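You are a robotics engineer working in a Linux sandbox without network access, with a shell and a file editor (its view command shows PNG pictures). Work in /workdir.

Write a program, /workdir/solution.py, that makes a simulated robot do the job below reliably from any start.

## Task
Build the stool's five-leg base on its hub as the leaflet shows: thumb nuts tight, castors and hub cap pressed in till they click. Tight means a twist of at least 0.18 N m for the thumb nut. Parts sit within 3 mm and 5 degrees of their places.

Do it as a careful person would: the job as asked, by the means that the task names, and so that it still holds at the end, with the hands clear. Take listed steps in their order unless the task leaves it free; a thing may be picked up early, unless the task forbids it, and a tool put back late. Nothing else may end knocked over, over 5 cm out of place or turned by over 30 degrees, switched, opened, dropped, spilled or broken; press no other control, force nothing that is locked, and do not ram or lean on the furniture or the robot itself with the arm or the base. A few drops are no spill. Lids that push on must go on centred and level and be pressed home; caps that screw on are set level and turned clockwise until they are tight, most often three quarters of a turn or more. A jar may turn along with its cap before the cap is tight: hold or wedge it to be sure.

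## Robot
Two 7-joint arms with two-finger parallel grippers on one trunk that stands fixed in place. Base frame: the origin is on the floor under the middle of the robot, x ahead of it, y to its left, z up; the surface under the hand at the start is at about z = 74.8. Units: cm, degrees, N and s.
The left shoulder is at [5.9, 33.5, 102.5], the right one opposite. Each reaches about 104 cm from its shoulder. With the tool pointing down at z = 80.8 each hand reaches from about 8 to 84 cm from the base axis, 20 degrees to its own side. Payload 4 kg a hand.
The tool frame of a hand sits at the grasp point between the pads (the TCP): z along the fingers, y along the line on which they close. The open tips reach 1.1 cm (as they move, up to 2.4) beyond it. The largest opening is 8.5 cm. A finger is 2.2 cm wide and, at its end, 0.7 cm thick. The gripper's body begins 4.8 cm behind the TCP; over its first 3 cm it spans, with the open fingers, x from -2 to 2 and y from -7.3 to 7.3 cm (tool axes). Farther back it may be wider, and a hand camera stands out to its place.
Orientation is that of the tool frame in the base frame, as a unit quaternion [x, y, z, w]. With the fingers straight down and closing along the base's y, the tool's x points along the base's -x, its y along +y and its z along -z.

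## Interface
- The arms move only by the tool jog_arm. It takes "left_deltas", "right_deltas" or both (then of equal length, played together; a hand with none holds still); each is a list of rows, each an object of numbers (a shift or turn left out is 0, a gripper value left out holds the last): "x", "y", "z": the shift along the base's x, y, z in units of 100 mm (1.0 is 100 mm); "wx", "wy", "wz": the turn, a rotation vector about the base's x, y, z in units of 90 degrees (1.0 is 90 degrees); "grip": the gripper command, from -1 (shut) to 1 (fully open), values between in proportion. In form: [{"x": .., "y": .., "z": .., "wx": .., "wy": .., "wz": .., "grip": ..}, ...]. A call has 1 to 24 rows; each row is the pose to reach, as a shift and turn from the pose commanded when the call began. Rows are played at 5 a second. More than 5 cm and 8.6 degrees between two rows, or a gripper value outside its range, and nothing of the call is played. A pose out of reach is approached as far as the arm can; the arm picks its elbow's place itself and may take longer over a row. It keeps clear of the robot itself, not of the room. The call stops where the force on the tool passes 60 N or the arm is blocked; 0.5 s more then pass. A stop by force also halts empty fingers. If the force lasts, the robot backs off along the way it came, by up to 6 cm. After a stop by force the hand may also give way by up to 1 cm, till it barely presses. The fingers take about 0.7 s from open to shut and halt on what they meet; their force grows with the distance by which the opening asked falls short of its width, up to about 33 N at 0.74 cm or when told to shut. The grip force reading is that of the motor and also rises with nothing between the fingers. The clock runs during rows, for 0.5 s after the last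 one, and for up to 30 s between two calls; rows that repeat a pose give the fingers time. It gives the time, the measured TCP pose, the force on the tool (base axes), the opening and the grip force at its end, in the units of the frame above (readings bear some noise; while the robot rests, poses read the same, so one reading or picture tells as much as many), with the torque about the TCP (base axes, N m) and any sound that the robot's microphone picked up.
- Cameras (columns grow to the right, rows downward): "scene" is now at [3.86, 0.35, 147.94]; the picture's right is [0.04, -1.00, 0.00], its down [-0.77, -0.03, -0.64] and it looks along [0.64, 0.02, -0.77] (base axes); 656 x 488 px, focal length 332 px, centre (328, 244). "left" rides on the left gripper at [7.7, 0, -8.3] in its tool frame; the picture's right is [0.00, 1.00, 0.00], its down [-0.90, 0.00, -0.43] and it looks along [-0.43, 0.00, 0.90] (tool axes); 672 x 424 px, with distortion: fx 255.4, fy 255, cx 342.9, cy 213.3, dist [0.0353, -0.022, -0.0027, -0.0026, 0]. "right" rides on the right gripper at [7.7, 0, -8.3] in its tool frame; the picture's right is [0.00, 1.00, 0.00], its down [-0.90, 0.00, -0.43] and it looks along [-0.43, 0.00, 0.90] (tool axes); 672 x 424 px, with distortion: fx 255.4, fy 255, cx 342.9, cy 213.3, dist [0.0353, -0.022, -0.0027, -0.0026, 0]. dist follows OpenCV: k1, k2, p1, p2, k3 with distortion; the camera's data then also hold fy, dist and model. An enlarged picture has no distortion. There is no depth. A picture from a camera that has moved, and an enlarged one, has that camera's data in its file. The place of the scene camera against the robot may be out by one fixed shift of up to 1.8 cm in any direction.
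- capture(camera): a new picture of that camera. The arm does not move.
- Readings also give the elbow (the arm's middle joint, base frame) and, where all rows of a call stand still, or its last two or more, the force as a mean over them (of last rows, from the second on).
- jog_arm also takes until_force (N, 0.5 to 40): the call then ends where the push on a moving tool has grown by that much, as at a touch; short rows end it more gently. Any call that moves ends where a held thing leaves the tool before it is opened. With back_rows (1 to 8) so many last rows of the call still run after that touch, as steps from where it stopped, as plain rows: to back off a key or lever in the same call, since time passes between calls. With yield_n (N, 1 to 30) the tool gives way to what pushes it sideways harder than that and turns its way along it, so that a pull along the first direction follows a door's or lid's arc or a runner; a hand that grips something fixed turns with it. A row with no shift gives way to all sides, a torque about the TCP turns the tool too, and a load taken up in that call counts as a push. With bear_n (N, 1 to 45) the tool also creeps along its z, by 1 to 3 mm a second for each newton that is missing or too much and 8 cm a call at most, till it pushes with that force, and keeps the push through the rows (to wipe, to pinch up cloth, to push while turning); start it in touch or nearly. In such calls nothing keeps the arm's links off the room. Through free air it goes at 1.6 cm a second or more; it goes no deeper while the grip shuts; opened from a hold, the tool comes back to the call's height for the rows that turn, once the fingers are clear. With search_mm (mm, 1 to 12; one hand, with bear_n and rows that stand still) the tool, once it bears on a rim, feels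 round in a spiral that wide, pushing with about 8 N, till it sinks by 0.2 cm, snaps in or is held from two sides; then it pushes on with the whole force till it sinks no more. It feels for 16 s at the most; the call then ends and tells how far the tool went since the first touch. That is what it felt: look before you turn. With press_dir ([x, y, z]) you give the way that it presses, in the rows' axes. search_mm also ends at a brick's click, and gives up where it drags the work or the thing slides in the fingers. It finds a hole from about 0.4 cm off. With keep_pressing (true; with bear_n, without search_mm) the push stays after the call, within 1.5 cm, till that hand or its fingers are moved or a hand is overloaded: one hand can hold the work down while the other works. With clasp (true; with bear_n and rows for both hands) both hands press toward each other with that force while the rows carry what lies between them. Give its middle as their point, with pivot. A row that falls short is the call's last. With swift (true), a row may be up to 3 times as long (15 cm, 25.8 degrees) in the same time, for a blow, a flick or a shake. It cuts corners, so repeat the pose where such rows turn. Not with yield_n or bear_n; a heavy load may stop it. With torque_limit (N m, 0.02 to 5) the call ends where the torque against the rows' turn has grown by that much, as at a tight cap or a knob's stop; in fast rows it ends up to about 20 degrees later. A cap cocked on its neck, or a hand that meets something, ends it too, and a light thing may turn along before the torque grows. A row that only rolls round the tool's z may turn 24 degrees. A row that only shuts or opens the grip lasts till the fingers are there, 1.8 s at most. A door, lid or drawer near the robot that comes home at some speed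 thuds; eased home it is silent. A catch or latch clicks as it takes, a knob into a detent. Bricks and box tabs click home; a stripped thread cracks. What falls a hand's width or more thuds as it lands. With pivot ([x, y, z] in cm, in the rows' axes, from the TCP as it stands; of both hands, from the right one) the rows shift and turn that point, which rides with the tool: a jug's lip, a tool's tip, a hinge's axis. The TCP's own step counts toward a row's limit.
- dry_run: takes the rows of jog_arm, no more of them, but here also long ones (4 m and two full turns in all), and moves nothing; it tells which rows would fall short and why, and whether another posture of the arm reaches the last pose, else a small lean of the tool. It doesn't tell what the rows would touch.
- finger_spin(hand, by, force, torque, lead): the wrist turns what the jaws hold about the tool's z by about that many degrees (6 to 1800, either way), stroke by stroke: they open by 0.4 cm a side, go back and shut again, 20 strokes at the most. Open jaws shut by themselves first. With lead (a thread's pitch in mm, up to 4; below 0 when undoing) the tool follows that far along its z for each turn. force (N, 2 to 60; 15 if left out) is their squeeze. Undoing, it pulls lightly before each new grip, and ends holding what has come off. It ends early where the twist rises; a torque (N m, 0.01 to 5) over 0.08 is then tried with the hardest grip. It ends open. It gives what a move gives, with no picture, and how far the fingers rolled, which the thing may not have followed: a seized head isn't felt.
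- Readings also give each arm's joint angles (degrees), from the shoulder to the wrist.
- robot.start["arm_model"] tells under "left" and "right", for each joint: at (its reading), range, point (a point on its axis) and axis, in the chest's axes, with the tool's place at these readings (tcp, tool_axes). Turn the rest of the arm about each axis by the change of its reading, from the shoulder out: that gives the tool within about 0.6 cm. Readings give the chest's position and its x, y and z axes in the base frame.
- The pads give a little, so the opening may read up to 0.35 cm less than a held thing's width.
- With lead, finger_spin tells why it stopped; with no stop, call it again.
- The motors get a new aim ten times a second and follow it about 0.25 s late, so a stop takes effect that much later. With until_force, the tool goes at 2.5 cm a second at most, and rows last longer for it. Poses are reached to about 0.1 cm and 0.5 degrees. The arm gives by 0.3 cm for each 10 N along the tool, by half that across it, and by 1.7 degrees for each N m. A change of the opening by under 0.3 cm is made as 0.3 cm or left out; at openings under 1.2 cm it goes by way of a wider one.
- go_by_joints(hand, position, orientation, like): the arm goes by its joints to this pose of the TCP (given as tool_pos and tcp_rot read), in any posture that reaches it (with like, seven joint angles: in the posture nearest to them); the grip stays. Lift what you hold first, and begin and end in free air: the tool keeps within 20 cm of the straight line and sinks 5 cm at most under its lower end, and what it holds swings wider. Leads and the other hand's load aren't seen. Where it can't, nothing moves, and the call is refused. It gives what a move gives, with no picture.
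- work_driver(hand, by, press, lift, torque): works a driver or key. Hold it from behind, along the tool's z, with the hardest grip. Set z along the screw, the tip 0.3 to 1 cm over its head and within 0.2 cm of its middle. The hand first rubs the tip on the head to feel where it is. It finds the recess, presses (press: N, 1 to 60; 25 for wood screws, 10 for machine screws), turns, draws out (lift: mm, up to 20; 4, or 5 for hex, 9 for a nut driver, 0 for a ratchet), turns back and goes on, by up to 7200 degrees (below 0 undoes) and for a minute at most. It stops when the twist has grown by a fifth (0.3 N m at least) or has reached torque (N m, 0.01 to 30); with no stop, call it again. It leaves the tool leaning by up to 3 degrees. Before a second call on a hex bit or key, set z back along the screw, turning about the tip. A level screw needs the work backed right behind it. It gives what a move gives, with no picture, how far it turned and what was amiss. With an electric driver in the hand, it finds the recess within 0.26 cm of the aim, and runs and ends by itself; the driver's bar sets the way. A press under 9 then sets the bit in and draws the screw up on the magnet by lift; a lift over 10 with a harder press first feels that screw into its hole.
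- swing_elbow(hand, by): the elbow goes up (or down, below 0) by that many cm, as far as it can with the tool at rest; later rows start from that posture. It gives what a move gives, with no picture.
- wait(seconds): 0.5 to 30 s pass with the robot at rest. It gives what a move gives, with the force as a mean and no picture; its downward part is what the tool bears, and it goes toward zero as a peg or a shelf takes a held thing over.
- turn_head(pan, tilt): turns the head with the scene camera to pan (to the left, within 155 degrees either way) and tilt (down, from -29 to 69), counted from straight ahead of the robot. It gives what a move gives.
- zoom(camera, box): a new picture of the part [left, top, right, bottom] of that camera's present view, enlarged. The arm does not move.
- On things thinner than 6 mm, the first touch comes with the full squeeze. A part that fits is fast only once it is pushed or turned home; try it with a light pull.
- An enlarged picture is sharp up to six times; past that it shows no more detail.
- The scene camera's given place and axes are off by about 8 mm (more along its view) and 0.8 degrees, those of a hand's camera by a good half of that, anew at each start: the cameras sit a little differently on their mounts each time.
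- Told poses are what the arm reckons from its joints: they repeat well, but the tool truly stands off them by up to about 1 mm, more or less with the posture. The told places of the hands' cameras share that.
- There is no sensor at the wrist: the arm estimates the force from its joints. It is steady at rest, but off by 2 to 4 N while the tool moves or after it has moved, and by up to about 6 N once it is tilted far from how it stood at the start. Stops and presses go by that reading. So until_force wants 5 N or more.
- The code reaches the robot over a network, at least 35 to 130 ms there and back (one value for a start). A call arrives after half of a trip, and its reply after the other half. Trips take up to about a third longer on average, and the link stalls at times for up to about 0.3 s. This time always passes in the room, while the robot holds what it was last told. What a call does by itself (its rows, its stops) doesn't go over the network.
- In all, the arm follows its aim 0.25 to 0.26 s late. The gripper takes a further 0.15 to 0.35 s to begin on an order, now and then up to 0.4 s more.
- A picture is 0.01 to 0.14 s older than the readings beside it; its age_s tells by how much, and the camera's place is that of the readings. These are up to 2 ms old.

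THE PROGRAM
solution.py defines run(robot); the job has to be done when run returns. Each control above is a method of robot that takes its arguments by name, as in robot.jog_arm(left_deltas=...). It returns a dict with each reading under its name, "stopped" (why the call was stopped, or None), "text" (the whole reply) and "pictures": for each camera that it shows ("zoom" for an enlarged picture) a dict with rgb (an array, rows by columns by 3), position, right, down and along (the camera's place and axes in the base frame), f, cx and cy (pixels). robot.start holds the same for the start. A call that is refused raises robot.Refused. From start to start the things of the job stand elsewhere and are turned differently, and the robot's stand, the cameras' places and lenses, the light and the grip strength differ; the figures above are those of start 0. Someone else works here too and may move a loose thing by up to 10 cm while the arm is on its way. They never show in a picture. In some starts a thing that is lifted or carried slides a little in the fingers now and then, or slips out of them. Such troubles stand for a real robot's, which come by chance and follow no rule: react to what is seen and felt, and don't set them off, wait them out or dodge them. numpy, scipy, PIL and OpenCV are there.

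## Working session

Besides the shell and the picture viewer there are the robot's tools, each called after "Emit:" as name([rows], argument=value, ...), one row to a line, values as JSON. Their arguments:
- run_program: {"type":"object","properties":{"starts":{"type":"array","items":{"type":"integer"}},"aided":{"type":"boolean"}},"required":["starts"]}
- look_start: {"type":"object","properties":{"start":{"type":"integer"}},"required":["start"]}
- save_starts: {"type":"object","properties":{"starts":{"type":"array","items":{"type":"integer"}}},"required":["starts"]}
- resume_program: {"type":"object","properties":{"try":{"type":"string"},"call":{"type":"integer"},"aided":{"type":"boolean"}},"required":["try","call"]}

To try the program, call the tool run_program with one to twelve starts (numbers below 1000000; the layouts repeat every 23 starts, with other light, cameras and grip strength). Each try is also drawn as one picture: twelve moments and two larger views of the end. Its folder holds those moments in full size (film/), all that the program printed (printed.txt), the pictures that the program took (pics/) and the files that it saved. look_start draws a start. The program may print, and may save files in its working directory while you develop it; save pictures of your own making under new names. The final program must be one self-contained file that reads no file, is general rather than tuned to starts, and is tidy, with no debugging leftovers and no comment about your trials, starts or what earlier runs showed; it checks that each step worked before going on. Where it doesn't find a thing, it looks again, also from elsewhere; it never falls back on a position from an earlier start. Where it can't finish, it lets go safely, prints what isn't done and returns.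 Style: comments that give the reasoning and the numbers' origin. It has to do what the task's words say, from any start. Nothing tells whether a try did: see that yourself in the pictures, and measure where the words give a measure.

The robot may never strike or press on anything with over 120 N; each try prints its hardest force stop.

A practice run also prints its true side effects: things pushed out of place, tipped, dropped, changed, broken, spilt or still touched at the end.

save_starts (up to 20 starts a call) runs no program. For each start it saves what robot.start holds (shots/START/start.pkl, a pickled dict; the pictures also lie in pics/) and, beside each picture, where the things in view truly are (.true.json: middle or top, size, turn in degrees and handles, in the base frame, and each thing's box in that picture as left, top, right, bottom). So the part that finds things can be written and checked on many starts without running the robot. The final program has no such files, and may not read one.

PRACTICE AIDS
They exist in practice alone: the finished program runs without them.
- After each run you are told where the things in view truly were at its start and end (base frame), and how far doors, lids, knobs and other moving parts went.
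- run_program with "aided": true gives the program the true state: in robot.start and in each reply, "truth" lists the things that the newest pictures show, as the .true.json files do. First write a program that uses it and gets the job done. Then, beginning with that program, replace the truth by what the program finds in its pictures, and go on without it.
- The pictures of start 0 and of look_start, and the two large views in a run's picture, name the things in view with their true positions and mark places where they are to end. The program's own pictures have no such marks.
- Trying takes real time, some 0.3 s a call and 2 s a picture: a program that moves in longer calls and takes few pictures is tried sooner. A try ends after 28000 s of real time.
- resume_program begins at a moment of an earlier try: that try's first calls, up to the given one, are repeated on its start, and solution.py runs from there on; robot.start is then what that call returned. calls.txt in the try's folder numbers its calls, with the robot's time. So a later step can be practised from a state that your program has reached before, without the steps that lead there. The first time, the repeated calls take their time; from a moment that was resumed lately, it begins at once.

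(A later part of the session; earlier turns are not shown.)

```bash
cd /workdir; cat dev/p60*.py
```

```text
# ----------------------------------------------------------------------------------------------
# Planning: which part to take, with which hand and grip, and where to put it. Costs only rank
# the choices; they are set by judgement, on a scale where a hand that leans by 40 degrees costs 1.
# ----------------------------------------------------------------------------------------------

Grips = collections.namedtuple("Grips", "holds picks widths costs")
Spot = collections.namedtuple("Spot", "pose base")  # base: the fixed thing that takes the part there, or None
Move = collections.namedtuple("Move", "cost thing arm hold pick width spare spot")
Drag = collections.namedtuple("Drag", "cost thing arm touch way")

ALL_ROUND = np.arange(0.0, 360, 15)


def grips(centre, closing, approach, width, bites, pitches=(0,), cost=0.0, askew=0, aside=0):
    """Grips that close along one line through a part: the tool's pose in the part's frame, holding and picking.

    A bite is how far the fingertips reach past that line; the first is the best. The tool is pitched about
    the line, and the pads may stand aside of it. Askew, the tool is also rolled when it picks; the closing
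    pads then turn the part toward square, till friction holds it at about 12 degrees.
    """
    frame = pose(centre, np.column_stack([np.cross(closing, approach), closing, approach]))
    for (rank, bite), pitch, flip in itertools.product(enumerate(bites), pitches, (0, 180)):
        at, back = frame @ turn(EY, pitch), shift(aside, 0, bite - fingertip(width)) @ turn(EZ, flip)
        hold, pick = at @ turn(EX, [np.clip(askew, -12, 12), askew]) @ back
        yield hold, pick, width, cost + 0.4 * rank


def is_clear_of(kind, hold, width):
    """Whether nothing of a part but what they grip is in the fingers' way, with 0.15 cm to spare."""
    x, y, z = carried(inverse(hold), kind.shape.edge_points).T
    return np.abs(y[(np.abs(x) < 1.25) & (z < fingertip(width) + 0.15)]).max() < width / 2 + 0.1


def leg_grips():
    """Across the tapering sides, best between the stud's hole and the leg's balance."""
    for x, cost in ((4.5, 0.0), (6.3, 0.15), (8.2, 0.4), (3.2, 0.5), (10.0, 0.8)):
        width = 3.2 - 0.09 * max(0, x - 2.7)
        yield from grips((x, 0, 1.2), EY, -EZ, width, (0.7, 0.35, 0), (0, 15, -15, 30, -30, 45, -45), cost)
        # These are for legs that lie almost out of reach, on their backs or on their sides.
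        for askew in (12, -12, 22, -22):
            price = cost + 2 + abs(askew) / 12
            yield from grips((x, 0, 1.2), EY, -EZ, width, (0.1, -0.3), (0, 15, -15, 30, -30), price, askew)
        yield from grips((x, 0, 1.2), EY, EZ, width, (0, 0.6), (0, 20, -20), cost)
        for side in (EY, -EY):
            yield from grips((x, 0, 1.2), EZ, side, LEG_HEIGHT, (-0.2, 0.6), (0, 20, -20), cost)


def ring_grips():
    """By the outside of the collar, with the fingertips just over the plate."""
    for closing in turn(EZ, np.arange(0.0, 180, 12))[:, :3, 0]:
        yield from grips((0, 0, 0.8), closing, -EZ, 5.72, (0.33,))
        yield from grips((0, 0, 0.8), closing, -EZ, 5.72, (0.15,), (10, -10), 1.5)


def from_all_round(options):
    """Grips on a round part are given from its +x side, and serve to pick it from any side."""
    return ((hold, spin @ pick, *rest) for hold, pick, *rest in options for spin in turn(EZ, ALL_ROUND))


def rim_grips(height, width, bites, low_height):
    """Across the widest part of a nut or the cap.

    When it lies upside down, only the pads' corners can get at it from the side; low_height is for those.
    """
    yield from grips((0, 0, height), EY, -EZ, width, bites, ALL_ROUND[:13])
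    yield from grips((0, 0, low_height), EY, EZ, width, (0.25,), (-30, -45, -60), 0.5, aside=-0.75)


def nut_grips():
    # By the knob. The fingertips have to stay over the hub's tube when the nut is home.
    yield from rim_grips(1.85, 2.6, (0.53, 0.25), 1.7)
    # With the pads a little aside, when it stands against something.
    yield from grips((0, 0, 1.85), EY, -EZ, 2.6, (0.53,), (0, 15, -15), 1.5, aside=0.55)
    # By the sleeve, when it is upside down.
    by_sleeve = grips((0, 0, 0.5), EY, EZ, 1.36, (0.5, 0.2, -0.1), (0, -15, -30, -45, -60), 0.5)
    yield from (grip for grip in by_sleeve if is_clear_of(NUT, grip[0], 1.36))
    # The rest are for tight places: from end to end, by the two faces of the knob's rim, and with the pads' edges.
    yield from grips((0, 0, 1.2), EZ, -EX, 2.4, (0.4,), (0, 15, -15), 2)
    yield from grips((0, 0, 1.8), EZ, -EX, 1.21, (-0.8,), cost=4)
    yield from grips((0, 0, 0.4), EY, EZ, 1.36, (0.2,), (0, 20, -20), 4, aside=0.8)
    for aside in (0.9, -0.9):
        yield from grips((0, 0, 1.85), EY, -EX, 2.6, (0.4,), (0, 20, -20, -40), 2, aside=aside)


def castor_grips():
    # Across the wheels' faces: the grip for pressing it in.
    yield from grips((-0.3, 0, 0), EY, -EZ, 4.4, (1.2, 0.6), ALL_ROUND)
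    # From the neck to the end of the hood: pitched by 45 degrees, this stands a lying castor up.
    yield from grips((-0.12, 0, -0.45), EX, -EZ, 4.8, (1.3, 0.7), ALL_ROUND, 0.2)
    # From the hood to the tread, to get a lying castor out of a tight place.
    for side, angle in itertools.product((EY, -EY), ALL_ROUND[:12]):
        closing = turn(EY, -angle)[:3, 0]
        # The hood's radius is 2.3 cm and the tread's 2.0; each end of the hood is 6 degrees short of a half circle.
        far = max(2.0, round(2.3 * np.cos(np.radians(min(angle, 180 - angle) + 6)), 2))
        middle, width = (far - 2.3) / 2 * closing, 2.3 + far
        # With a pad on an end of the hood, the stem has a long lever to turn the castor in the fingers.
        cost = 1.0 if far == 2.0 else 2.0
        # The hand comes at a wheel's face, or at the treads if the axle is level. Near the stem only one wheel will do.
        options = [*grips(middle - 1.3 * side, closing, side, width, (1.6, 0.7, 0.35, 0), (0, 15, -15, 30, -30), cost)]
        for aside in (0, 1.1, -1.1, 2.1, -2.1):
            options += grips(middle + aside * EY, closing, np.cross(closing, side), width, (0.7, 0.35), (0, 20, -20),
                             cost + 3 + abs(aside))
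        yield from (grip for grip in options if is_clear_of(CASTOR, grip[0], width))
    # By the neck, with the stem between the pads, when only that sticks out of a tight place.
    for closing in turn(EZ, np.arange(0.0, 180, 22.5))[:, :3, 0]:
        options = grips((-STEM_OFFSET, 0, -3.2), closing, EZ, 1.66, (1.1, 0.7), np.arange(-90, 91, 22.5), 4)
        yield from (grip for grip in options if is_clear_of(CASTOR, grip[0], 1.66))


def cap_grips():
    yield from rim_grips(1.3, 4.7, (0.3, 0), 1.15)
    # With less of a bite, pads that come straight at its flat side would miss the rim.
    yield from grips((0, 0, 1.3), EY, -EZ, 4.7, (-0.3,), ALL_ROUND[2:11], 0.8)


def touches():
    """Poses of the tool with its shut fingertips on a point, and their costs.

    The tips make a face of 2.2 by 1.5 cm. Flat and centred is best, as their edges slide off or tip the part.
    """
    for yaw, lean, aside in itertools.product(ALL_ROUND, (0, 15, -15), (0, 0.7, -0.7)):
        yield turn(EZ, yaw) @ turn(EY, 180 + lean) @ shift(aside, 0, -fingertip(0)), abs(lean) / 8 + 2 * abs(aside)


TOUCHES, TOUCH_COSTS = map(np.array, zip(*touches()))
GRIPS = {kind: Grips(*map(np.array, zip(*family)))
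         for kind, family in ((LEG, leg_grips()), (RING, ring_grips()), (NUT, from_all_round(nut_grips())),
                              (CASTOR, castor_grips()), (CAP, from_all_round(cap_grips())))}
# How much wider than the part the fingers open, their margin to the sides, and the cost of having no more room.
FITS = ((2.0, 0.6, 0.0), (1.3, 0.4, 0.7), (0.8, 0.2, 1.8), (0.6, 0, 4.0))
LETTING_GO = 0.9  # the fingers open by this much to let go: more than the pads' give, yet little beside a neighbour
DRAG_LENGTH = 3.0  # this frees enough room beside a part for an open finger
STEEPEST = 66  # beyond this lean the gripper's body comes too near the table
# A part is turned over in stages, and only let go where it lies still, so that it doesn't roll away.
# These are the directions in the part that are up at each stage, the last stage first.
STAGES = {LEG: [[EZ]], RING: [[EZ]], NUT: [[EZ], [EX]], CAP: [[EZ], [EX]], CASTOR: [[EY, -EY], [ON_ITS_HOOD, EX]]}
# The rarer ways of lying still: a nut on its rim, or on its rim and its sleeve; the cap on its rim; a castor
# on its neck, or on its treads with its neck or its hood as a prop.
ODD_RESTS = {NUT: [EX, (0.906, 0, 0.423)], CAP: [EX], CASTOR: [EX, (0.79, 0, -0.613), (-0.83, 0, -0.558)]}


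def spun(kind, spots):
    """The spots with every turn about the part's axis that makes no difference to it."""
    turns = FIFTHS if kind is RING else turn(EZ, ALL_ROUND) if kind.round else [np.eye(4)]
    return [Spot(spot.pose @ T, spot.base) for spot in spots for T in turns]


def nearest_rest(thing):
    """The direction in a thing that is up when it lies still much as it lies now."""
    up, rests = thing.pose[2, :3], np.array([*thing.kind.rests, *ODD_RESTS.get(thing.kind, [])])
    return rests[np.argmax(rests @ ((np.hypot(*up[:2]), 0, up[2]) if thing.kind.round else up))]


def is_seat(spot):
    """Whether a spot is a part's place in the finished base."""
    return spot.base is not None and spot.base.kind is not KIT


def distance_to_segments(points, starts, ends):
    """How far points are from the nearest of these lines, as seen from above."""
    points, starts, spans = points[..., None, :2], starts[:, :2], (ends - starts)[:, :2]
    share = np.clip(np.sum((points - starts) * spans, -1) / np.sum(spans * spans, -1), 0, 1)
    return np.linalg.norm(points - starts - share[..., None] * spans, axis=-1).min(-1)


class Planner:
    def __init__(self, scene, arms):
        self.scene, self.arms = scene, arms
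        self.shunned = []  # the arms and tool poses with which something has failed
        self.visited = []  # where parts were set down since one was last seated

    def heights(self, *without):
        return Heights(self.scene, [thing for thing in self.scene.things if thing not in without])

    def seats(self, kind):
        """The places for this kind of part in the finished base that are still empty."""
        stand = self.scene.stand
        studs = stand.pose @ FIFTHS @ shift(STUD_CIRCLE)
        if kind is CASTOR:
            # The leaflet shows the wheels trailing outward. Before the legs are in, their seats stand for them.
            legs = [leg for leg in self.scene.all(LEG) if leg.fixed]
            legs = legs if len(legs) == LEG.count else [Thing(LEG, T) for T in studs]
            trailing = shift(LEG_LENGTH + STEM_OFFSET, 0, LEG_HEIGHT + STEM_COLLAR)
            spots = [Spot(leg.pose @ trailing, leg) for leg in legs]
        else:
            poses = {LEG: studs,
                     RING: [stand.pose @ shift(z=LEG_HEIGHT)],
                     NUT: studs @ shift(z=LEG_HEIGHT + RING_PLATE),
                     CAP: [stand.pose @ shift(z=TUBE_TOP - CAP_DEPTH)]}[kind]
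            spots = [Spot(T, stand) for T in poses]
        seated = [thing.pose[:3, 3] for thing in self.scene.all(kind) if thing.fixed]
        return [spot for spot in spots if all(np.linalg.norm(at - spot.pose[:3, 3]) > 2.5 for at in seated)]

    def seat_of(self, thing):
        """The empty seat that a loose part is at, or None."""
        seats = spun(thing.kind, self.seats(thing.kind))
        return next((seat for seat in seats if are_near(seat.pose, thing.pose, 1.2, 20)), None)

    def holes(self):
        """The poses of a castor that stands in the kit's rail."""
        return [Spot(kit.pose @ hole @ turn(EZ, yaw) @ shift(STEM_OFFSET, 0, STEM_COLLAR), kit)
                for kit in self.scene.all(KIT) for hole in RAIL_HOLES for yaw in ALL_ROUND]

    def hole_of(self, thing):
        """The spot in the rail that a thing stands in, or None."""
        if thing.kind is not CASTOR or angle_between(thing.pose[:3, 2], EZ) > 18:
            return None
        collar = carried(thing.pose, (-STEM_OFFSET, 0, -STEM_COLLAR))
        for kit in self.scene.all(KIT):
            if np.linalg.norm((kit.pose @ RAIL_HOLES)[:, :3, 3] - collar, axis=1).min() < 1:
                return Spot(thing.pose, kit)
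        return None

    def in_the_way(self, kind, points, margin=0):
        """Whether a part at these points would be hemmed in by the finished base, or by castors in the rail."""
        stand = self.scene.stand.pose
        tips = carried(stand @ FIFTHS, (STUD_CIRCLE + LEG_LENGTH + STEM_OFFSET, 0, 0))
        # Half a leg or the rail, half a castor, and an open finger come to about 6 cm.
        # A castor can be gripped only from a few sides, so it needs room for the gripper's body as well.
        room = (10 if kind is CASTOR else 6.5) + margin
        near = distance_to_segments(points, np.tile(stand[:3, 3], (5, 1)), tips) < room
        for kit in self.scene.all(KIT):
            holes = (kit.pose @ RAIL_HOLES)[:, :3, 3]
            near = near | (distance_to_segments(points, holes[:1], holes[-1:]) < 5.5 + margin)
        return near

    def is_clutter(self, thing):
        """Whether a loose part should be cleared away before more is built. The ring is taken from above."""
        stowed = self.hole_of(thing) or self.seat_of(thing)
        return thing.kind is not RING and self.in_the_way(thing.kind, thing.centre) and not stowed

    def clearings(self, thing, heights):
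        """Level, free places for a thing, spread out, and those nearest to the hub first."""
        radius = thing.kind.shape.radius
        points = square(56, 2.5).reshape(-1, 3) + self.scene.middle * (1, 1, 0)
        # An upright hand reaches 72 cm from its shoulder; what lies farther out is hard to take again.
        near = np.min([np.linalg.norm((points - arm.shoulder)[:, :2], axis=1) for arm in self.arms], 0) < 74
        free = (self.scene.within_table(points) > radius + 3) & ~self.in_the_way(thing.kind, points, 1)
        points = points[near & free]
        flat, room = round(radius, 1), round(radius + 2.5, 1)
        points[:, 2] = heights.rise(points, flat)
        # The table and the kit's board will do. The board's pins are low enough for the fingers to stay over them.
        level = (heights.rise(points, -flat) > -0.05) & (points[:, 2] < heights.table_height + 1)
        points = points[level & (heights.rise(points, room) < 0.9)]
        hub = self.scene.hub
        chosen = []
        for point in sorted(points, key=lambda p: np.linalg.norm(p - hub) + 0.5 * np.linalg.norm(p - thing.centre)):
            if all(np.linalg.norm(point - other) > 7 for other in chosen):
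                chosen.append(point)
        return chosen

    def lying(self, kind, ups, places, lift=0):
        """Spots for a part to lie at these places, turned any way, with one of these directions in it pointing up."""
        spots = []
        for attitude in (swing(up, EZ) for up in ups):
< truncated lines 258-266 >
...)):
            possible = np.isfinite(cost)
            cost[possible] += weight * arm.strain(poses[possible])
        # What has failed once is tried again only for want of better, and not after the third time.
        failures = sum(are_near(T, failed, 3, 20) for owner, failed in self.shunned if owner is arm)
        return cost + np.where(failures < 3, 4 * failures, np.inf)

    def picks(self, arm, kind, T, heights):
        """The numbers of the grips by which an arm can take a part at T, their costs, and the spare openings."""
        family = GRIPS[kind]
        at = T @ family.picks
        # A camera that hangs low sees the part from the side, which tells its place badly.
        cost = family.costs + self.effort(arm, at) + 0.8 * np.maximum(0, -at[:, 2, 0])
        spare = np.zeros(len(cost))
        for width in np.unique(family.widths):
            left = np.flatnonzero(np.isfinite(cost) & (family.widths == width))
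            for extra, margin, price in FITS:
                if len(left):
                    clear = headroom_from_hover(heights, at[left], width, width + extra, margin) > 0.12
                    cost[left[clear]] += price
                    spare[left[clear]] = extra
                    left = left[~clear]
        index = np.flatnonzero(spare)
        return index, cost[index], spare[index]

    def deliveries(self, arm, kind, index, spots):
        """The cost of setting a part down, for each of these grips and each spot."""
        family = GRIPS[kind]
        poses = np.array([spot.pose for spot in spots]) @ family.holds[index, None]
        lean = lean_of(poses)
        # In a seat, a nut is turned about the tool's axis, and a push fit wants a straight push.
        seating = np.where(lean > {NUT: 1, CAP: 1, CASTOR: 32}.get(kind, STEEPEST), np.inf, lean / 30)
        if kind is NUT:
            # Nor can it be turned in a grip that is off its axis.
            seating[np.linalg.norm(family.holds[index, :2, 3], axis=1) > 0.01] = np.inf
        if kind is CASTOR:
            # It is pressed in by its wheels, and best with the camera on the side of its stem.
            seating += np.where(family.widths[index] == 4.4, 0.8 * (family.holds[index, 0, 0] > 0), np.inf)[:, None]
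        seats = np.array([is_seat(spot) for spot in spots])
        cost, effort = np.where(seats, seating, 0), np.full(lean.shape, np.inf)
        effort[np.isfinite(cost)] = self.effort(arm, poses[np.isfinite(cost)])
        # A seat can't be chosen, so at the edge of the reach less room for backing off has to do.
        far = seats & np.isfinite(cost) & np.isinf(effort)
        effort[far] = 3 + self.effort(arm, poses[far], 0.35)
        return cost + effort

    def crowding(self, spots, heights):
        """The cost of putting a part where it hems in another, will be hemmed in, or could fall off the table.

        Places where one was put in vain count as taken.
        """
        def nearness(centres):
            distances = np.linalg.norm((places[:, None] - np.reshape(centres, (-1, 3)))[..., :2], axis=-1)
            return np.maximum(0, 8 - distances).sum(1)  # two castors with an open finger between them need 8 cm

        places = np.array([spot.pose[:3, 3] for spot in spots])
        others = [thing for thing in heights.unsteady.things if thing.kind is not RING]
        lying = [thing.centre for thing in others if not self.hole_of(thing)]
        to_come = [seat.pose[:3, 3] for seat in self.seats(CASTOR)]
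        brink = np.maximum(0, 10 - self.scene.within_table(places))  # a castor that topples may roll that far
        # What is seated stays for good, so that weighs more.
        return np.where([is_seat(spot) for spot in spots], 3 * nearness([thing.centre for thing in others]),
                        0.8 * (nearness(lying + self.visited + to_come) + brink))

    def moves(self, thing, spots, heights, now=True):
        """The ways to take a thing to one of the spots in one go, the cheapest first.

        If that isn't for now, what stands at the spots is left out of account.
        """
        kind, family = thing.kind, GRIPS[thing.kind]
        if now and spots:
            # A part may touch what is firm at its spot, but nothing else. In the rail it mustn't hang over
            # anything either, which would catch on it when lifted.
            bodies = carried(np.array([spot.pose for spot in spots]), kind.shape.edge_points[::4])
            bodies[[not is_seat(spot) for spot in spots], :, 2] = heights.table_height + 0.1
            rises = heights.unsteady.rise(bodies, 0.4).max(1)
            spots = [spot for spot, rise in zip(spots, rises) if rise < 0 or not spot.base]
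        if not spots:
            return
        covered = lies_under(thing, heights.unsteady)
        distance = np.linalg.norm(np.array([spot.pose[:3, 3] for spot in spots]) - thing.centre, axis=1)
        spot_costs = 0.01 * distance + now * self.crowding(spots, heights)
        options = []
        for arm in self.arms:
            index, cost, spare = self.picks(arm, kind, thing.pose, heights)
            # A part that lies under another comes later, and changing hands takes time.
            cost += 3 * covered + 0.8 * arm.is_at(arm.parking, 1, 5)
            # Keep to a plan that the hand is already poised for.
            cost -= 1.5 * is_poised(arm, thing.pose @ family.picks[index])
            total = cost[:, None] + self.deliveries(arm, kind, index, spots) + spot_costs
            # Where there are many spots, the few best grips for each will do.
            best = np.argsort(total, 0)[:3 + 1000 // len(spots)]
            options += [(total[g, s], arm, index[g], spare[g], spots[s])
                        for (_, s), g in np.ndenumerate(best) if np.isfinite(total[g, s])]
        for cost, arm, grip, spare, spot in sorted(options, key=lambda option: option[0]):
            hold, width = family.holds[grip], family.widths[grip]
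            if not now or room_to_let_go(heights, spot.pose @ hold, width):
                yield Move(cost, thing, arm, hold, thing.pose @ family.picks[grip], width, spare, spot)

    def direct(self, thing, spots, *without):
        """The cheapest way to take a thing to one of the spots in one go, supposing some others gone, or None."""
        return next(self.moves(thing, spots, self.heights(thing, *without)), None)

    def by_way_of(self, thing, stops, spots, now):
        """The move to one of the stops that is best when the move on to one of the spots is counted too."""
        heights, best, tried = self.heights(thing), None, set()
        for move in self.moves(thing, stops, heights):
            if best and (len(tried) >= 25 or move.cost > best.cost):
                break
            # However a round thing is turned at a stop, it goes on from there in the same way.
            stop = move.spot.pose[:3, 3 if thing.kind.round else slice(4)].round(2).tobytes()
            if stop not in tried:
                tried.add(stop)
                onward = next(self.moves(Thing(thing.kind, move.spot.pose), spots, heights, now), None)
                if onward:
                    best = cheapest([best, move._replace(cost=move.cost + onward.cost)])
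        return best

    def stage(self, thing, now, away_from=()):
        """A move that brings a thing nearer to being seated: to the rail, to a free place, or more upright."""
        def is_away(place):
            return all(np.linalg.norm((place - other.centre)[:2]) > 8 for other in away_from)

        kind, spots = thing.kind, spun(thing.kind, self.seats(thing.kind))
        if kind is CASTOR:
            holes = self.holes()
            move = self.by_way_of(thing, [hole for hole in holes if is_away(hole.pose[:3, 3])], spots, now)
            if move:
                return move
            spots = holes
        places = list(filter(is_away, self.clearings(thing, self.heights(thing))))
        # If it can't be turned at all where it is, it first goes to a more open place as it lies.
        as_it_lies = [nearest_rest(thing)]
        for count, ups in enumerate(STAGES[kind] + [as_it_lies], kind is CASTOR):
            if kind is LEG and ups is as_it_lies:
                return self.tip_over(thing, places)
            for some in (places[:14], places[14:]):
                move = self.by_way_of(thing, self.lying(kind, ups, some), spots, now)
                if move:
                    return move._replace(cost=move.cost + 3 * count)
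            spots = spots + self.lying(kind, ups, places[::3])
        return None

    def tip_over(self, leg, places):
        """A leg can't be rolled by a quarter turn in the fingers, so it is let go past its balance and tips on."""
        tilt = angle_between(leg.pose[:3, 2], EZ)
        # Its section of 3.2 by 2.4 cm balances at 53 degrees from flat. The lower finger needs room under it.
        for angle, lift in ((30, 0), (42, 0.2), (118, 0.8)):
            ups = carried(turn(EX, np.array([angle, -angle])), EZ)
            move = tilt > angle + 15 and self.direct(leg, self.lying(LEG, ups, places, lift))
            if move:
                return move._replace(cost=move.cost + 8)
        return None

    def refuge(self, move):
        """The best free spot for the part of a move that has failed, held as it is now, or None."""
        arm, thing, heights = move.arm, move.thing, self.heights(move.thing)
        ups = [up for stage in STAGES[thing.kind] for up in stage]
        spots = self.lying(thing.kind, ups, self.clearings(thing, heights)[:14])
        if not spots:
            return None
        poses = np.array([spot.pose for spot in spots]) @ arm.hold
        cost = self.effort(arm, poses) + self.crowding(spots, heights)
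        return next((spots[k] for k in np.argsort(cost)
                     if np.isfinite(cost[k]) and room_to_let_go(heights, poses[k], move.width)), None)

    def unblock(self, things, spots):
        """A move that takes away a loose thing which keeps one of the things from being taken, or from its spot."""
        for thing in things:
            places = np.array([thing.centre] + [spot.pose[:3, 3] for spot in spots])
            distance = {other: np.linalg.norm(places - other.centre, axis=1).min()
                        for other in self.scene.loose() if other is not thing}
            for other in sorted((other for other in distance if distance[other] < 15), key=distance.get)[:3]:
                if (spots and self.direct(thing, spots, other)) or self.hems_in(other, thing):
                    move = self.stage(other, False, (other, thing))
                    if move:
                        return move
        return None

    def count_picks(self, kind, T, heights):
        return sum(len(self.picks(arm, kind, T, heights)[0]) for arm in self.arms)

    def hems_in(self, other, thing):
        """Whether there are far more ways to take a thing once the other is gone."""
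        now, then = (self.count_picks(thing.kind, thing.pose, heights)
                     for heights in (self.heights(thing), self.heights(thing, other)))
        return then > 2 * now

    def drags(self, thing):
        """The ways to draw a hemmed-in part into the open, with the tips of the shut fingers on its top."""
        kind, heights = thing.kind, self.heights(thing)
        points = carried(thing.pose, kind.shape.edge_points)
        bare = points[heights.rise(points, 0.4) < 0.3]
        if not len(bare):
            return
        touches = pose(bare[bare[:, 2] > bare[:, 2].max() - 0.25].mean(0)) @ TOUCHES
        efforts = np.array([self.effort(arm, touches) for arm in self.arms]) + TOUCH_COSTS
        efforts[:, headroom_from_hover(heights, touches, 0, 0, 0.2) < 0] = np.inf
        now = self.count_picks(kind, thing.pose, heights)
        for way in DRAG_LENGTH * turn(EZ, ALL_ROUND)[:, :3, 0]:
            path = pose(np.linspace(0 * way, way, 7))
            costs = np.where(headroom(heights, path[:, None] @ touches, 0, 0, 0.2).min(0) > 0, efforts, np.inf)
            # It may touch something already, but mustn't be drawn any further into it, nor toward the table's edge.
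            blocked = np.mean(heights.rise(carried(path, points), -0.2) > 0.3, 1)
            inside = self.scene.within_table(carried(path, thing.centre))
            if np.isfinite(costs).any() and blocked.max() < blocked[0] + 0.01 and inside[-1] > min(inside[0], 10):
                gain = (self.count_picks(kind, path[-1] @ thing.pose, heights) + 1) / (now + 1)
                arm, touch = np.unravel_index(np.argmin(costs), costs.shape)
                if gain > 2:
                    yield Drag(costs.min() - np.log(gain), thing, self.arms[arm], touches[touch], way)

    def uncover(self, thing):
        """A move that takes away something which lies on a thing, or None."""
        on_top = [other for other in self.scene.loose() if other is not thing
                  and np.linalg.norm(other.centre - thing.centre) < other.kind.shape.radius + thing.kind.shape.radius
                  and lies_under(thing, Heights(self.scene, [other]))
                  and not lies_under(other, Heights(self.scene, [thing]))]
        return cheapest(self.stage(other, False, (other, thing)) for other in on_top)

    def next_move(self, kind):
        """The next move toward seating one more part of this kind, or None if there is none."""
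        # Things are cleared away while the legs don't yet hem them in; the small ones first, before the rail fills.
        later = PARTS[PARTS.index(kind) + 1:] + (CASTOR,)  # a seated castor would hem in a loose one too
        clutter = [thing for thing in self.scene.loose() if thing.kind in later and self.is_clutter(thing)]
        things, spots = self.scene.loose(kind), spun(kind, self.seats(kind))
        move = (cheapest(self.stage(thing, False) for thing in clutter if thing.kind is not CASTOR)
                or cheapest(self.stage(thing, False) for thing in clutter if thing.kind is CASTOR)
                or cheapest(self.direct(thing, spots) for thing in things)
                or cheapest(self.stage(thing, True) for thing in things)
                or self.unblock(clutter, []) or self.unblock(things, spots))
        return move and (self.uncover(move.thing) or move)


def cheapest(moves):
    return min(filter(None, moves), key=lambda move: move.cost, default=None)


def lies_under(thing, heights):
    """Whether something on the map reaches over a thing, by more than their poses are in doubt."""
    return heights.rise(carried(thing.pose, thing.kind.shape.edge_points[::4]), -0.2).max() > 0.5


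def is_poised(arm, picks):
    """Whether the hand hovers before these poses, near enough to go straight to them."""
    return are_near(picks @ shift(z=-HOVER), arm.tool, 2.5, 18)


def room_to_let_go(heights, T, width):
    """Whether the fingers can open at tool pose T, and back off from there."""
    return headroom_from_hover(heights, T, width, width + LETTING_GO, 0.2) > 0
```

```bash
cd /workdir; cat dev/p70*.py | sed -n 1,330p
```

```text
# ----------------------------------------------------------------------------------------------
# The job
# ----------------------------------------------------------------------------------------------

# How far above its place a part first meets its counterpart, and how far above it a light push leaves it:
# a nut on the first thread, a castor or the cap on its catch.
ENTRY = {LEG: STUD_TOP, RING: TUBE_TOP - LEG_HEIGHT, NUT: STUD_TOP - LEG_HEIGHT - RING_PLATE,
         CASTOR: STEM_LENGTH, CAP: CAP_DEPTH}
SHORT_OF_HOME = {LEG: 0.3, RING: 0.3, NUT: 0.74, CASTOR: 0.55, CAP: 0.25}
PUSHES = {CASTOR: (24, 30), CAP: (15, 22, 30)}  # N; the task says that push fits take up to 30
TWIST = 0.26  # N m: the task's 0.18, and a margin for the error of the wrist's reading
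TOLERANCE = 0.3, 5  # cm and degrees, from the task's text


def entry(kind, spot):
    """How far above a spot a part first meets something."""
    return ENTRY[kind] if spot.base else 0


def shows_at(scene, pictures, thing, T):
    """Whether the pictures together confirm that a thing is at a pose."""
    shown, length = np.sum([edge_evidence(scene, picture, thing, T) for picture in pictures], 0)
    return shown > SHOWN * length


def felt_hold(tool, hold, goal):
    """How a castor sits in the fingers, if its stem has gone part way into its hole and jammed there.

    Whatever the hand had to go aside for that is put down to a turn about the line between the pads.
    """
    believed = carried(tool @ inverse(hold), STEM_MIDDLE)
    miss = carried(goal, STEM_MIDDLE) - believed
    if not 0 < -miss[2] < STEM_LENGTH - 0.5:
        return hold
    way = np.cross(tool[:3, 1], believed - tool[:3, 3])[:2]
    return hold @ turn(EY, -np.degrees(miss[:2] @ way / (way @ way)))


class Job:
    def __init__(self, robot):
        bearing = float(robot.start["head pan, tilt"][0])  # the head starts out looking at the work
        self.link, self.scene, self.head = Link(robot), Scene(bearing), Camera("scene")
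        self.arms = [Arm(self.link, "left", bearing), Arm(self.link, "right", bearing)]
        self.planner = Planner(self.scene, self.arms)
        self.last_look = None  # the number of the hand's newest picture, if nothing has been moved since
        self.studied = []  # places that were studied since the last move
        self.setbacks = 0  # since a part was last seated
        self.sought = None  # how many things were known after the robot last looked everywhere

    def use(self, arm):
        """Only one arm is over the table at a time, and it starts afresh if it has wound itself up."""
        for other in self.arms:
            if other is not arm or other.is_wound_up:
                other.park(self.planner.heights())

    def arm_for(self, point):
        """The nearer one of the arms that take part."""
        return min(self.planner.arms, key=lambda arm: np.linalg.norm(point - arm.shoulder))

    # Looking round

    def head_picture(self):
        """A picture of the whole table with the arms out of the way, enlarged in six parts."""
        scene = self.scene

        def boxes(picture):
            picture.set_balance(scene)
            scene.find_table(picture)
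            picture.set_balance(scene)
            corners = picture.pixels(picture.slopes(np.column_stack([scene.table, np.full(4, scene.table_height)])))
            low, high = np.maximum(corners.min(0), 0), np.minimum(corners.max(0), picture.tiles[0][1].shape[1::-1])
            size = (high - low) / (3, 2)
            return [(low + size * k - 4, low + size * (k + np.ones(2)) + 4) for k in np.ndindex(3, 2)]

        self.use(None)
        return self.link.picture(self.head, boxes)

    def read_table(self, picture):
        """Finds the fixtures first, as their wood helps to balance the colours for the parts."""
        self.scene.search(picture, FIXTURES, self.scene.middle, 70)
        picture.set_balance(self.scene)
        self.scene.refresh(picture, self.scene.middle, 65)

    def view(self, arm, point, distance, radius, side=None):
        """A picture of a point, from as nearly this side of it as is easy, or None if it can't be seen."""
        self.use(arm)
        heights = self.planner.heights()
        poses, cost = arm.viewpoints(point, distance, heights)
        if not len(poses):
            return None
        ways = unit(carried(poses, HAND_CAMERA) - point)
        if side is not None:
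            hidden = heights.rise(point + np.arange(5.0, distance)[:, None, None] * ways).max(0) > 0
            cost += angle_between(ways, side) / 12 + 3 * hidden
        arm.travel(poses[np.argmin(cost)], heights)
        return arm.look(self.scene, point, radius)

    def look_everywhere(self):
        """With the head, and then with the hands from close by for as long as a part is missing."""
        self.read_table(self.head_picture())
        hub = self.scene.hub
        # Each look covers 15 cm round its point, so points 19 cm apart leave no gaps.
        points = carried(pose(hub) @ turn(EZ, self.scene.facing), square(7, 19).reshape(-1, 3))
        points = points[self.scene.within_table(points) > 0]
        for point in sorted(points, key=lambda p: (self.arm_for(p).side, np.linalg.norm(p - hub))):
            if self.scene.missing(PARTS):
                picture = self.view(self.arm_for(point), point, 28, 15)
                if picture:
                    self.scene.refresh(picture, point, 13)
        self.sought = len(self.scene.things)

    def views_of_hub(self, arm):
        """Six pictures of the hub, from two distances, with the hand turned and leaning as differently as it can."""
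        hub, heights, views = self.scene.hub, self.planner.heights(), []
        for distance in (29, 22) * 3:
            poses, cost = arm.viewpoints(hub, distance, heights)
            if views:
                cost -= np.min([angle_between(poses[:, :3, 0], T[:3, 0]) / 60
                                + angle_between(poses[:, :3, 2], T[:3, 2]) / 25 for T in views], 0)
            views += [poses[np.argmin(cost)]] if len(poses) else []
        self.use(arm)
        pictures = []
        for T in sorted(views, key=lambda T: arm.posture(T).roll):
            self.attempt(arm.travel, T, heights)  # if the arm falls short, a view from there serves as well
            pictures.append(arm.look(self.scene, hub, 9))
        return pictures

    def calibrate(self, arm, first):
        """Finds where the hand's camera truly sits: only from its true place do all views of the hub agree.

        The first arm also fixes where the hub is, and the second how far its own reckoning is off from that.
        """
        scene, stand, pictures = self.scene, self.scene.stand, self.views_of_hub(arm)
        if first:
            # By the task's figures the head's camera may be 3 cm out, and a hand's by 0.7 cm and 0.7 degrees.
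            T = fit(scene, pictures, stand, stand.pose, leeway(2, (0, 0, 2)), (4, 4, 3, 2, 1.5), count=200)
            self.move_hub(T)
            for picture in pictures:
                picture.set_balance(scene)
        T = fit(scene, pictures, stand, stand.pose, leeway(1, (0, 0, 1)) if first else leeway(0.2, 0),
                (2, 2, 1.5, 1, 0.7, 0.5, 0.3, 0.2, 0.15, 0.1, 0.1), leeway(0.7, 0.7), 500)
        if not shows_at(scene, pictures, stand, T):
            arm.camera.mount = np.eye(4)
            raise Setback(f"the {arm.name} camera's pictures of the hub don't agree")
        if first:
            self.move_hub(T)
        else:
            arm.offset += (stand.pose - T)[:3, 3]

    def move_hub(self, T):
        """Corrects the hub's pose. What the head saw along with it is off by the same shift, but hardly turned."""
        scene = self.scene
        way = T[:3, 3] - scene.hub
        for thing in scene.things:
            thing.pose = T if thing.kind is STAND else pose(way) @ thing.pose
        scene.table, scene.table_height = scene.table + way[:2], scene.table_height + way[2]

    def measure(self, kit):
        """Castors will be stood in the kit's rail, so that has to be known as well as the hub."""
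        arm, halves = self.arm_for(kit.centre), (kit.pose @ RAIL_HOLES[[1, 3]])[:, :3, 3]
        pictures = list(filter(None, (self.view(arm, half, 26, 15) for half in halves)))
        if pictures:
            spread = leeway((1, 1, 0), (0, 0, 1))
            kit.pose = fit(self.scene, pictures, kit, kit.pose, spread, (2, 1.4, 1, 0.7, 0.4, 0.25, 0.15), count=600)
            if not shows_at(self.scene, pictures, kit, kit.pose):
                raise Setback("the kit isn't where the head saw it")

    def get_ready(self, pan):
        """Finds the things on the table, with the head turned this way, and sets all three cameras right."""
        scene = self.scene
        scene.things.clear()
        self.head.mount = np.eye(4)
        self.link.call("turn_head", pan=float(pan), tilt=50)
        picture = self.head_picture()
        self.read_table(picture)
        if not scene.all(STAND):
            raise Setback("the hub isn't to be seen")
        stand, seen_at = scene.stand, scene.hub
        # An arm that can hardly get a look at the hub takes no part. The nearer arm goes first.
        arms = [arm for arm in self.arms if len(arm.viewpoints(scene.hub, 29, self.planner.heights())[0]) > 5]
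        if not arms:
            raise Setback("the hub is out of reach")
        self.planner.arms = sorted(arms, key=lambda arm: np.linalg.norm(scene.hub - arm.shoulder))
        for arm in self.planner.arms:
            self.calibrate(arm, arm is self.planner.arms[0])
        # With the hub known, the head's camera can be set right too, and its picture read again.
        self.head.mount = inverse(picture.told) @ pose(scene.hub - seen_at) @ picture.told
        fit(scene, [picture], stand, stand.pose, leeway(0, 0), (2, 1.4, 1, 0.7, 0.5, 0.3, 0.2), leeway(1, 0.7), 500)
        scene.things[:] = [stand]
        scene.find_table(picture)
        self.read_table(picture)
        for kit in scene.all(KIT):
            self.measure(kit)

    # Moving a part

    def inspect(self, move):
        """Brings the hand to hover before a part and looks at it from there, since it may have been moved."""
        arm, thing = move.arm, move.thing
        self.use(arm)
        if not self.is_feasible(move):
            return
        if abs(arm.opening - move.width - move.spare) > 0.3:
            arm.grip(move.width + move.spare)
        if not self.attempt(arm.travel, move.pick @ shift(z=-HOVER), self.planner.heights()):
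            self.planner.shunned.append((arm, move.pick))
            return
        picture = arm.look(self.scene, thing.centre, thing.kind.shape.radius + 2)
        self.last_look = picture.number
        self.scene.refresh(picture, thing.centre, 13)
        found = self.found_again(thing)
        if found and found.known:
            found.seen_in = self.last_look  # it may be hidden from here, but nothing speaks against it
        if found and not self.is_confirmed(found):
            if self.was_studied(found):
                self.planner.shunned.append((arm, move.pick))
            self.study(arm, found)

    def found_again(self, thing):
        """The loose thing that stands for this one after a new look, or None."""
        distances = {other: np.linalg.norm(other.centre - thing.centre) for other in self.scene.loose(thing.kind)}
        return min((other for other in distances if distances[other] < 12), key=distances.get, default=None)

    def study(self, arm, thing):
        """Looks at a part from above and from both ends of its y axis, which for a castor is its axle."""
        self.studied.append(thing.centre)
        thing.known, radius = False, thing.kind.shape.radius + 2
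        pictures = [self.view(arm, thing.centre, 21, radius, EZ)]
        if pictures[0]:
            self.scene.refresh(pictures[0], thing.centre, 13)
            thing = self.found_again(thing)
        if not (pictures[0] and thing):
            return
        for side in carried(turn(EZ, heading(thing.pose[:3, 1])) @ turn(EY, [55.0, -55]), EZ):
            with contextlib.suppress(Setback):  # if a view is out of reach, the others have to do
                pictures.append(self.view(arm, thing.centre, 21, radius, side))
        pictures = [picture for picture in pictures if picture and self.scene.in_view(picture, thing) > 0.3]
        if pictures:
            self.scene.cross_check(pictures, thing)

    def study_one_of(self, things):
        """Studies the first of these that may yet be known better, and tells whether there was one."""
        thing = next((thing for thing in things if not (thing.known or self.was_studied(thing))), None)
        if thing:
            self.study(self.arm_for(thing.centre), thing)
        return thing is not None

    def was_studied(self, thing):
        return any(np.linalg.norm(place - thing.centre) < 3 for place in self.studied)

    def is_feasible(self, move):
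        """Whether the robot agrees that the arm can make a move. If not, the pose that is to blame is shunned."""
        goal = move.spot.pose @ move.hold
        move.arm.raise_elbow(15)
        if move.arm.can_follow([move.pick, goal], self.planner.heights(move.thing)):
            return True
        reaches = move.arm.can_follow([move.pick], self.planner.heights(move.thing))
        self.planner.shunned += 2 * [(move.arm, goal if reaches else move.pick)]
        return False

    def is_confirmed(self, thing):
        """Whether the hand's last look showed a part well enough to take it."""
        # Only a castor that lies on a wheel's face or stands in the rail is sure to be read rightly from one side.
        plain = thing.kind is not CASTOR or abs(thing.pose[2, 1]) > 0.7 or self.planner.hole_of(thing)
        return thing.seen_in == self.last_look and (thing.known or (plain and thing.trust > SURE))

    def reach_for(self, move):
        """Puts the open fingers round a part, and tells whether it lies between them as planned."""
        arm, thing = move.arm, move.thing
        if abs(arm.opening - move.width - move.spare) > 0.15:
            arm.grip(move.width + move.spare)
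        arm.move(move.pick @ shift(z=-HOVER + 0.5))
        if not arm.feel_exactly_to(move.pick):
            return False
        # Somebody may have moved it even now.
        picture = arm.look(self.scene, thing.centre, thing.kind.shape.radius + 1)
        return self.scene.in_view(picture, thing) < 0.3 or self.sits_at(picture, thing, thing.pose, 0.6, 12)

    def take(self, move):
        """Grips a part and tells whether that worked; if not, the hand is back where it hovered."""
        arm = move.arm
        if self.reach_for(move):
            arm.grip(0)
            # The fingers stop at the part's width, give or take the pads' 0.3 cm, only if they have it as planned.
            if abs(arm.opening - move.width) < 0.3:
                return True
            arm.grip(move.width + move.spare)
        arm.move(move.pick @ shift(z=-HOVER))
        return False

    def lift(self, arm, height):
        """Pulls lightly on what the hand holds, and tells whether it came along."""
        return arm.feel_to(shift(z=height) @ arm.tool, 11)

    def find_in_hand(self, arm, thing, picture):
        """Where the picture shows the held part."""
        scene, kind, tool, believed = self.scene, thing.kind, arm.tool, thing.pose
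        # The pads fix the part along their line. It can slide between them, most easily downward, and turn
        # about that line; but a castor's turn can't be told from the wheels' side, where its stem is hidden.
        # A leg that was picked askew may have been turned square.
        told = not (kind is CASTOR and arm.hold[0, 0] > 0.7)
        little = leeway((0.08, 0.04, 0.15), (0.7, 1.5 * told, 2), tool, tool)
        much = leeway((0.4, 0.05, 0.7), (10 if kind is LEG else 3, 10 * told, 5), tool, tool)
        changes = [np.eye(4), pose(1.2 * (tool[:3, 1] * tool[2, 1] - EZ))]
        if kind is CASTOR and told:
            # A push on its stem turns it easily, and its wheel then looks much the same as before.
            pads = tool @ shift(z=fingertip(arm.opening) - 0.8)
            changes.extend(pads @ turn(EY, [15.0, -15, 30, -30, 45, -45]) @ inverse(pads))
        poses = [fit(scene, [picture], thing, believed, little, (0.3, 0.2, 0.12, 0.08))]
        poses += [fit(scene, [picture], thing, T @ believed, much, (1, 1, 0.7, 0.4, 0.2, 0.12, 0.08)) for T in changes]
        shares = np.array([edge_share(scene, picture, thing, T) for T in poses])
        if shares.max() < (0.42 if kind is CASTOR else 0.3):  # a castor's wheel alone gives 0.3, however it is turned
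            raise Setback(f"the {kind.name} doesn't sit in the fingers as it should")
        # A freer fit always finds a few more edges, so it has to be clearly better.
        return poses[np.argmax(shares - np.minimum(0.08 * np.arange(len(poses)), 0.1))]

    def sight_in(self, arm, thing, spot):
        """From one picture over the spot, finds how the part sits in the fingers, and gives where it has to go."""
        scene, kind = self.scene, thing.kind
        thing.pose = arm.tool @ inverse(arm.hold)
        picture = arm.look(scene, (thing.centre + spot.pose[:3, 3]) / 2, kind.shape.radius + 3)
        thing.pose = self.find_in_hand(arm, thing, picture)
        arm.hold = inverse(thing.pose) @ arm.tool
        goal = spot.pose
        if spot.base:
            # The arm's own reckoning is up to a millimetre out, and differently so in each posture.
            base, spread = spot.base, leeway((0.12, 0.12, 0.03), (0, 0, 0.15))
            seen = fit(scene, [picture.cropped()], base, base.pose, spread, (0.3, 0.2, 0.12, 0.08), count=1200)
```

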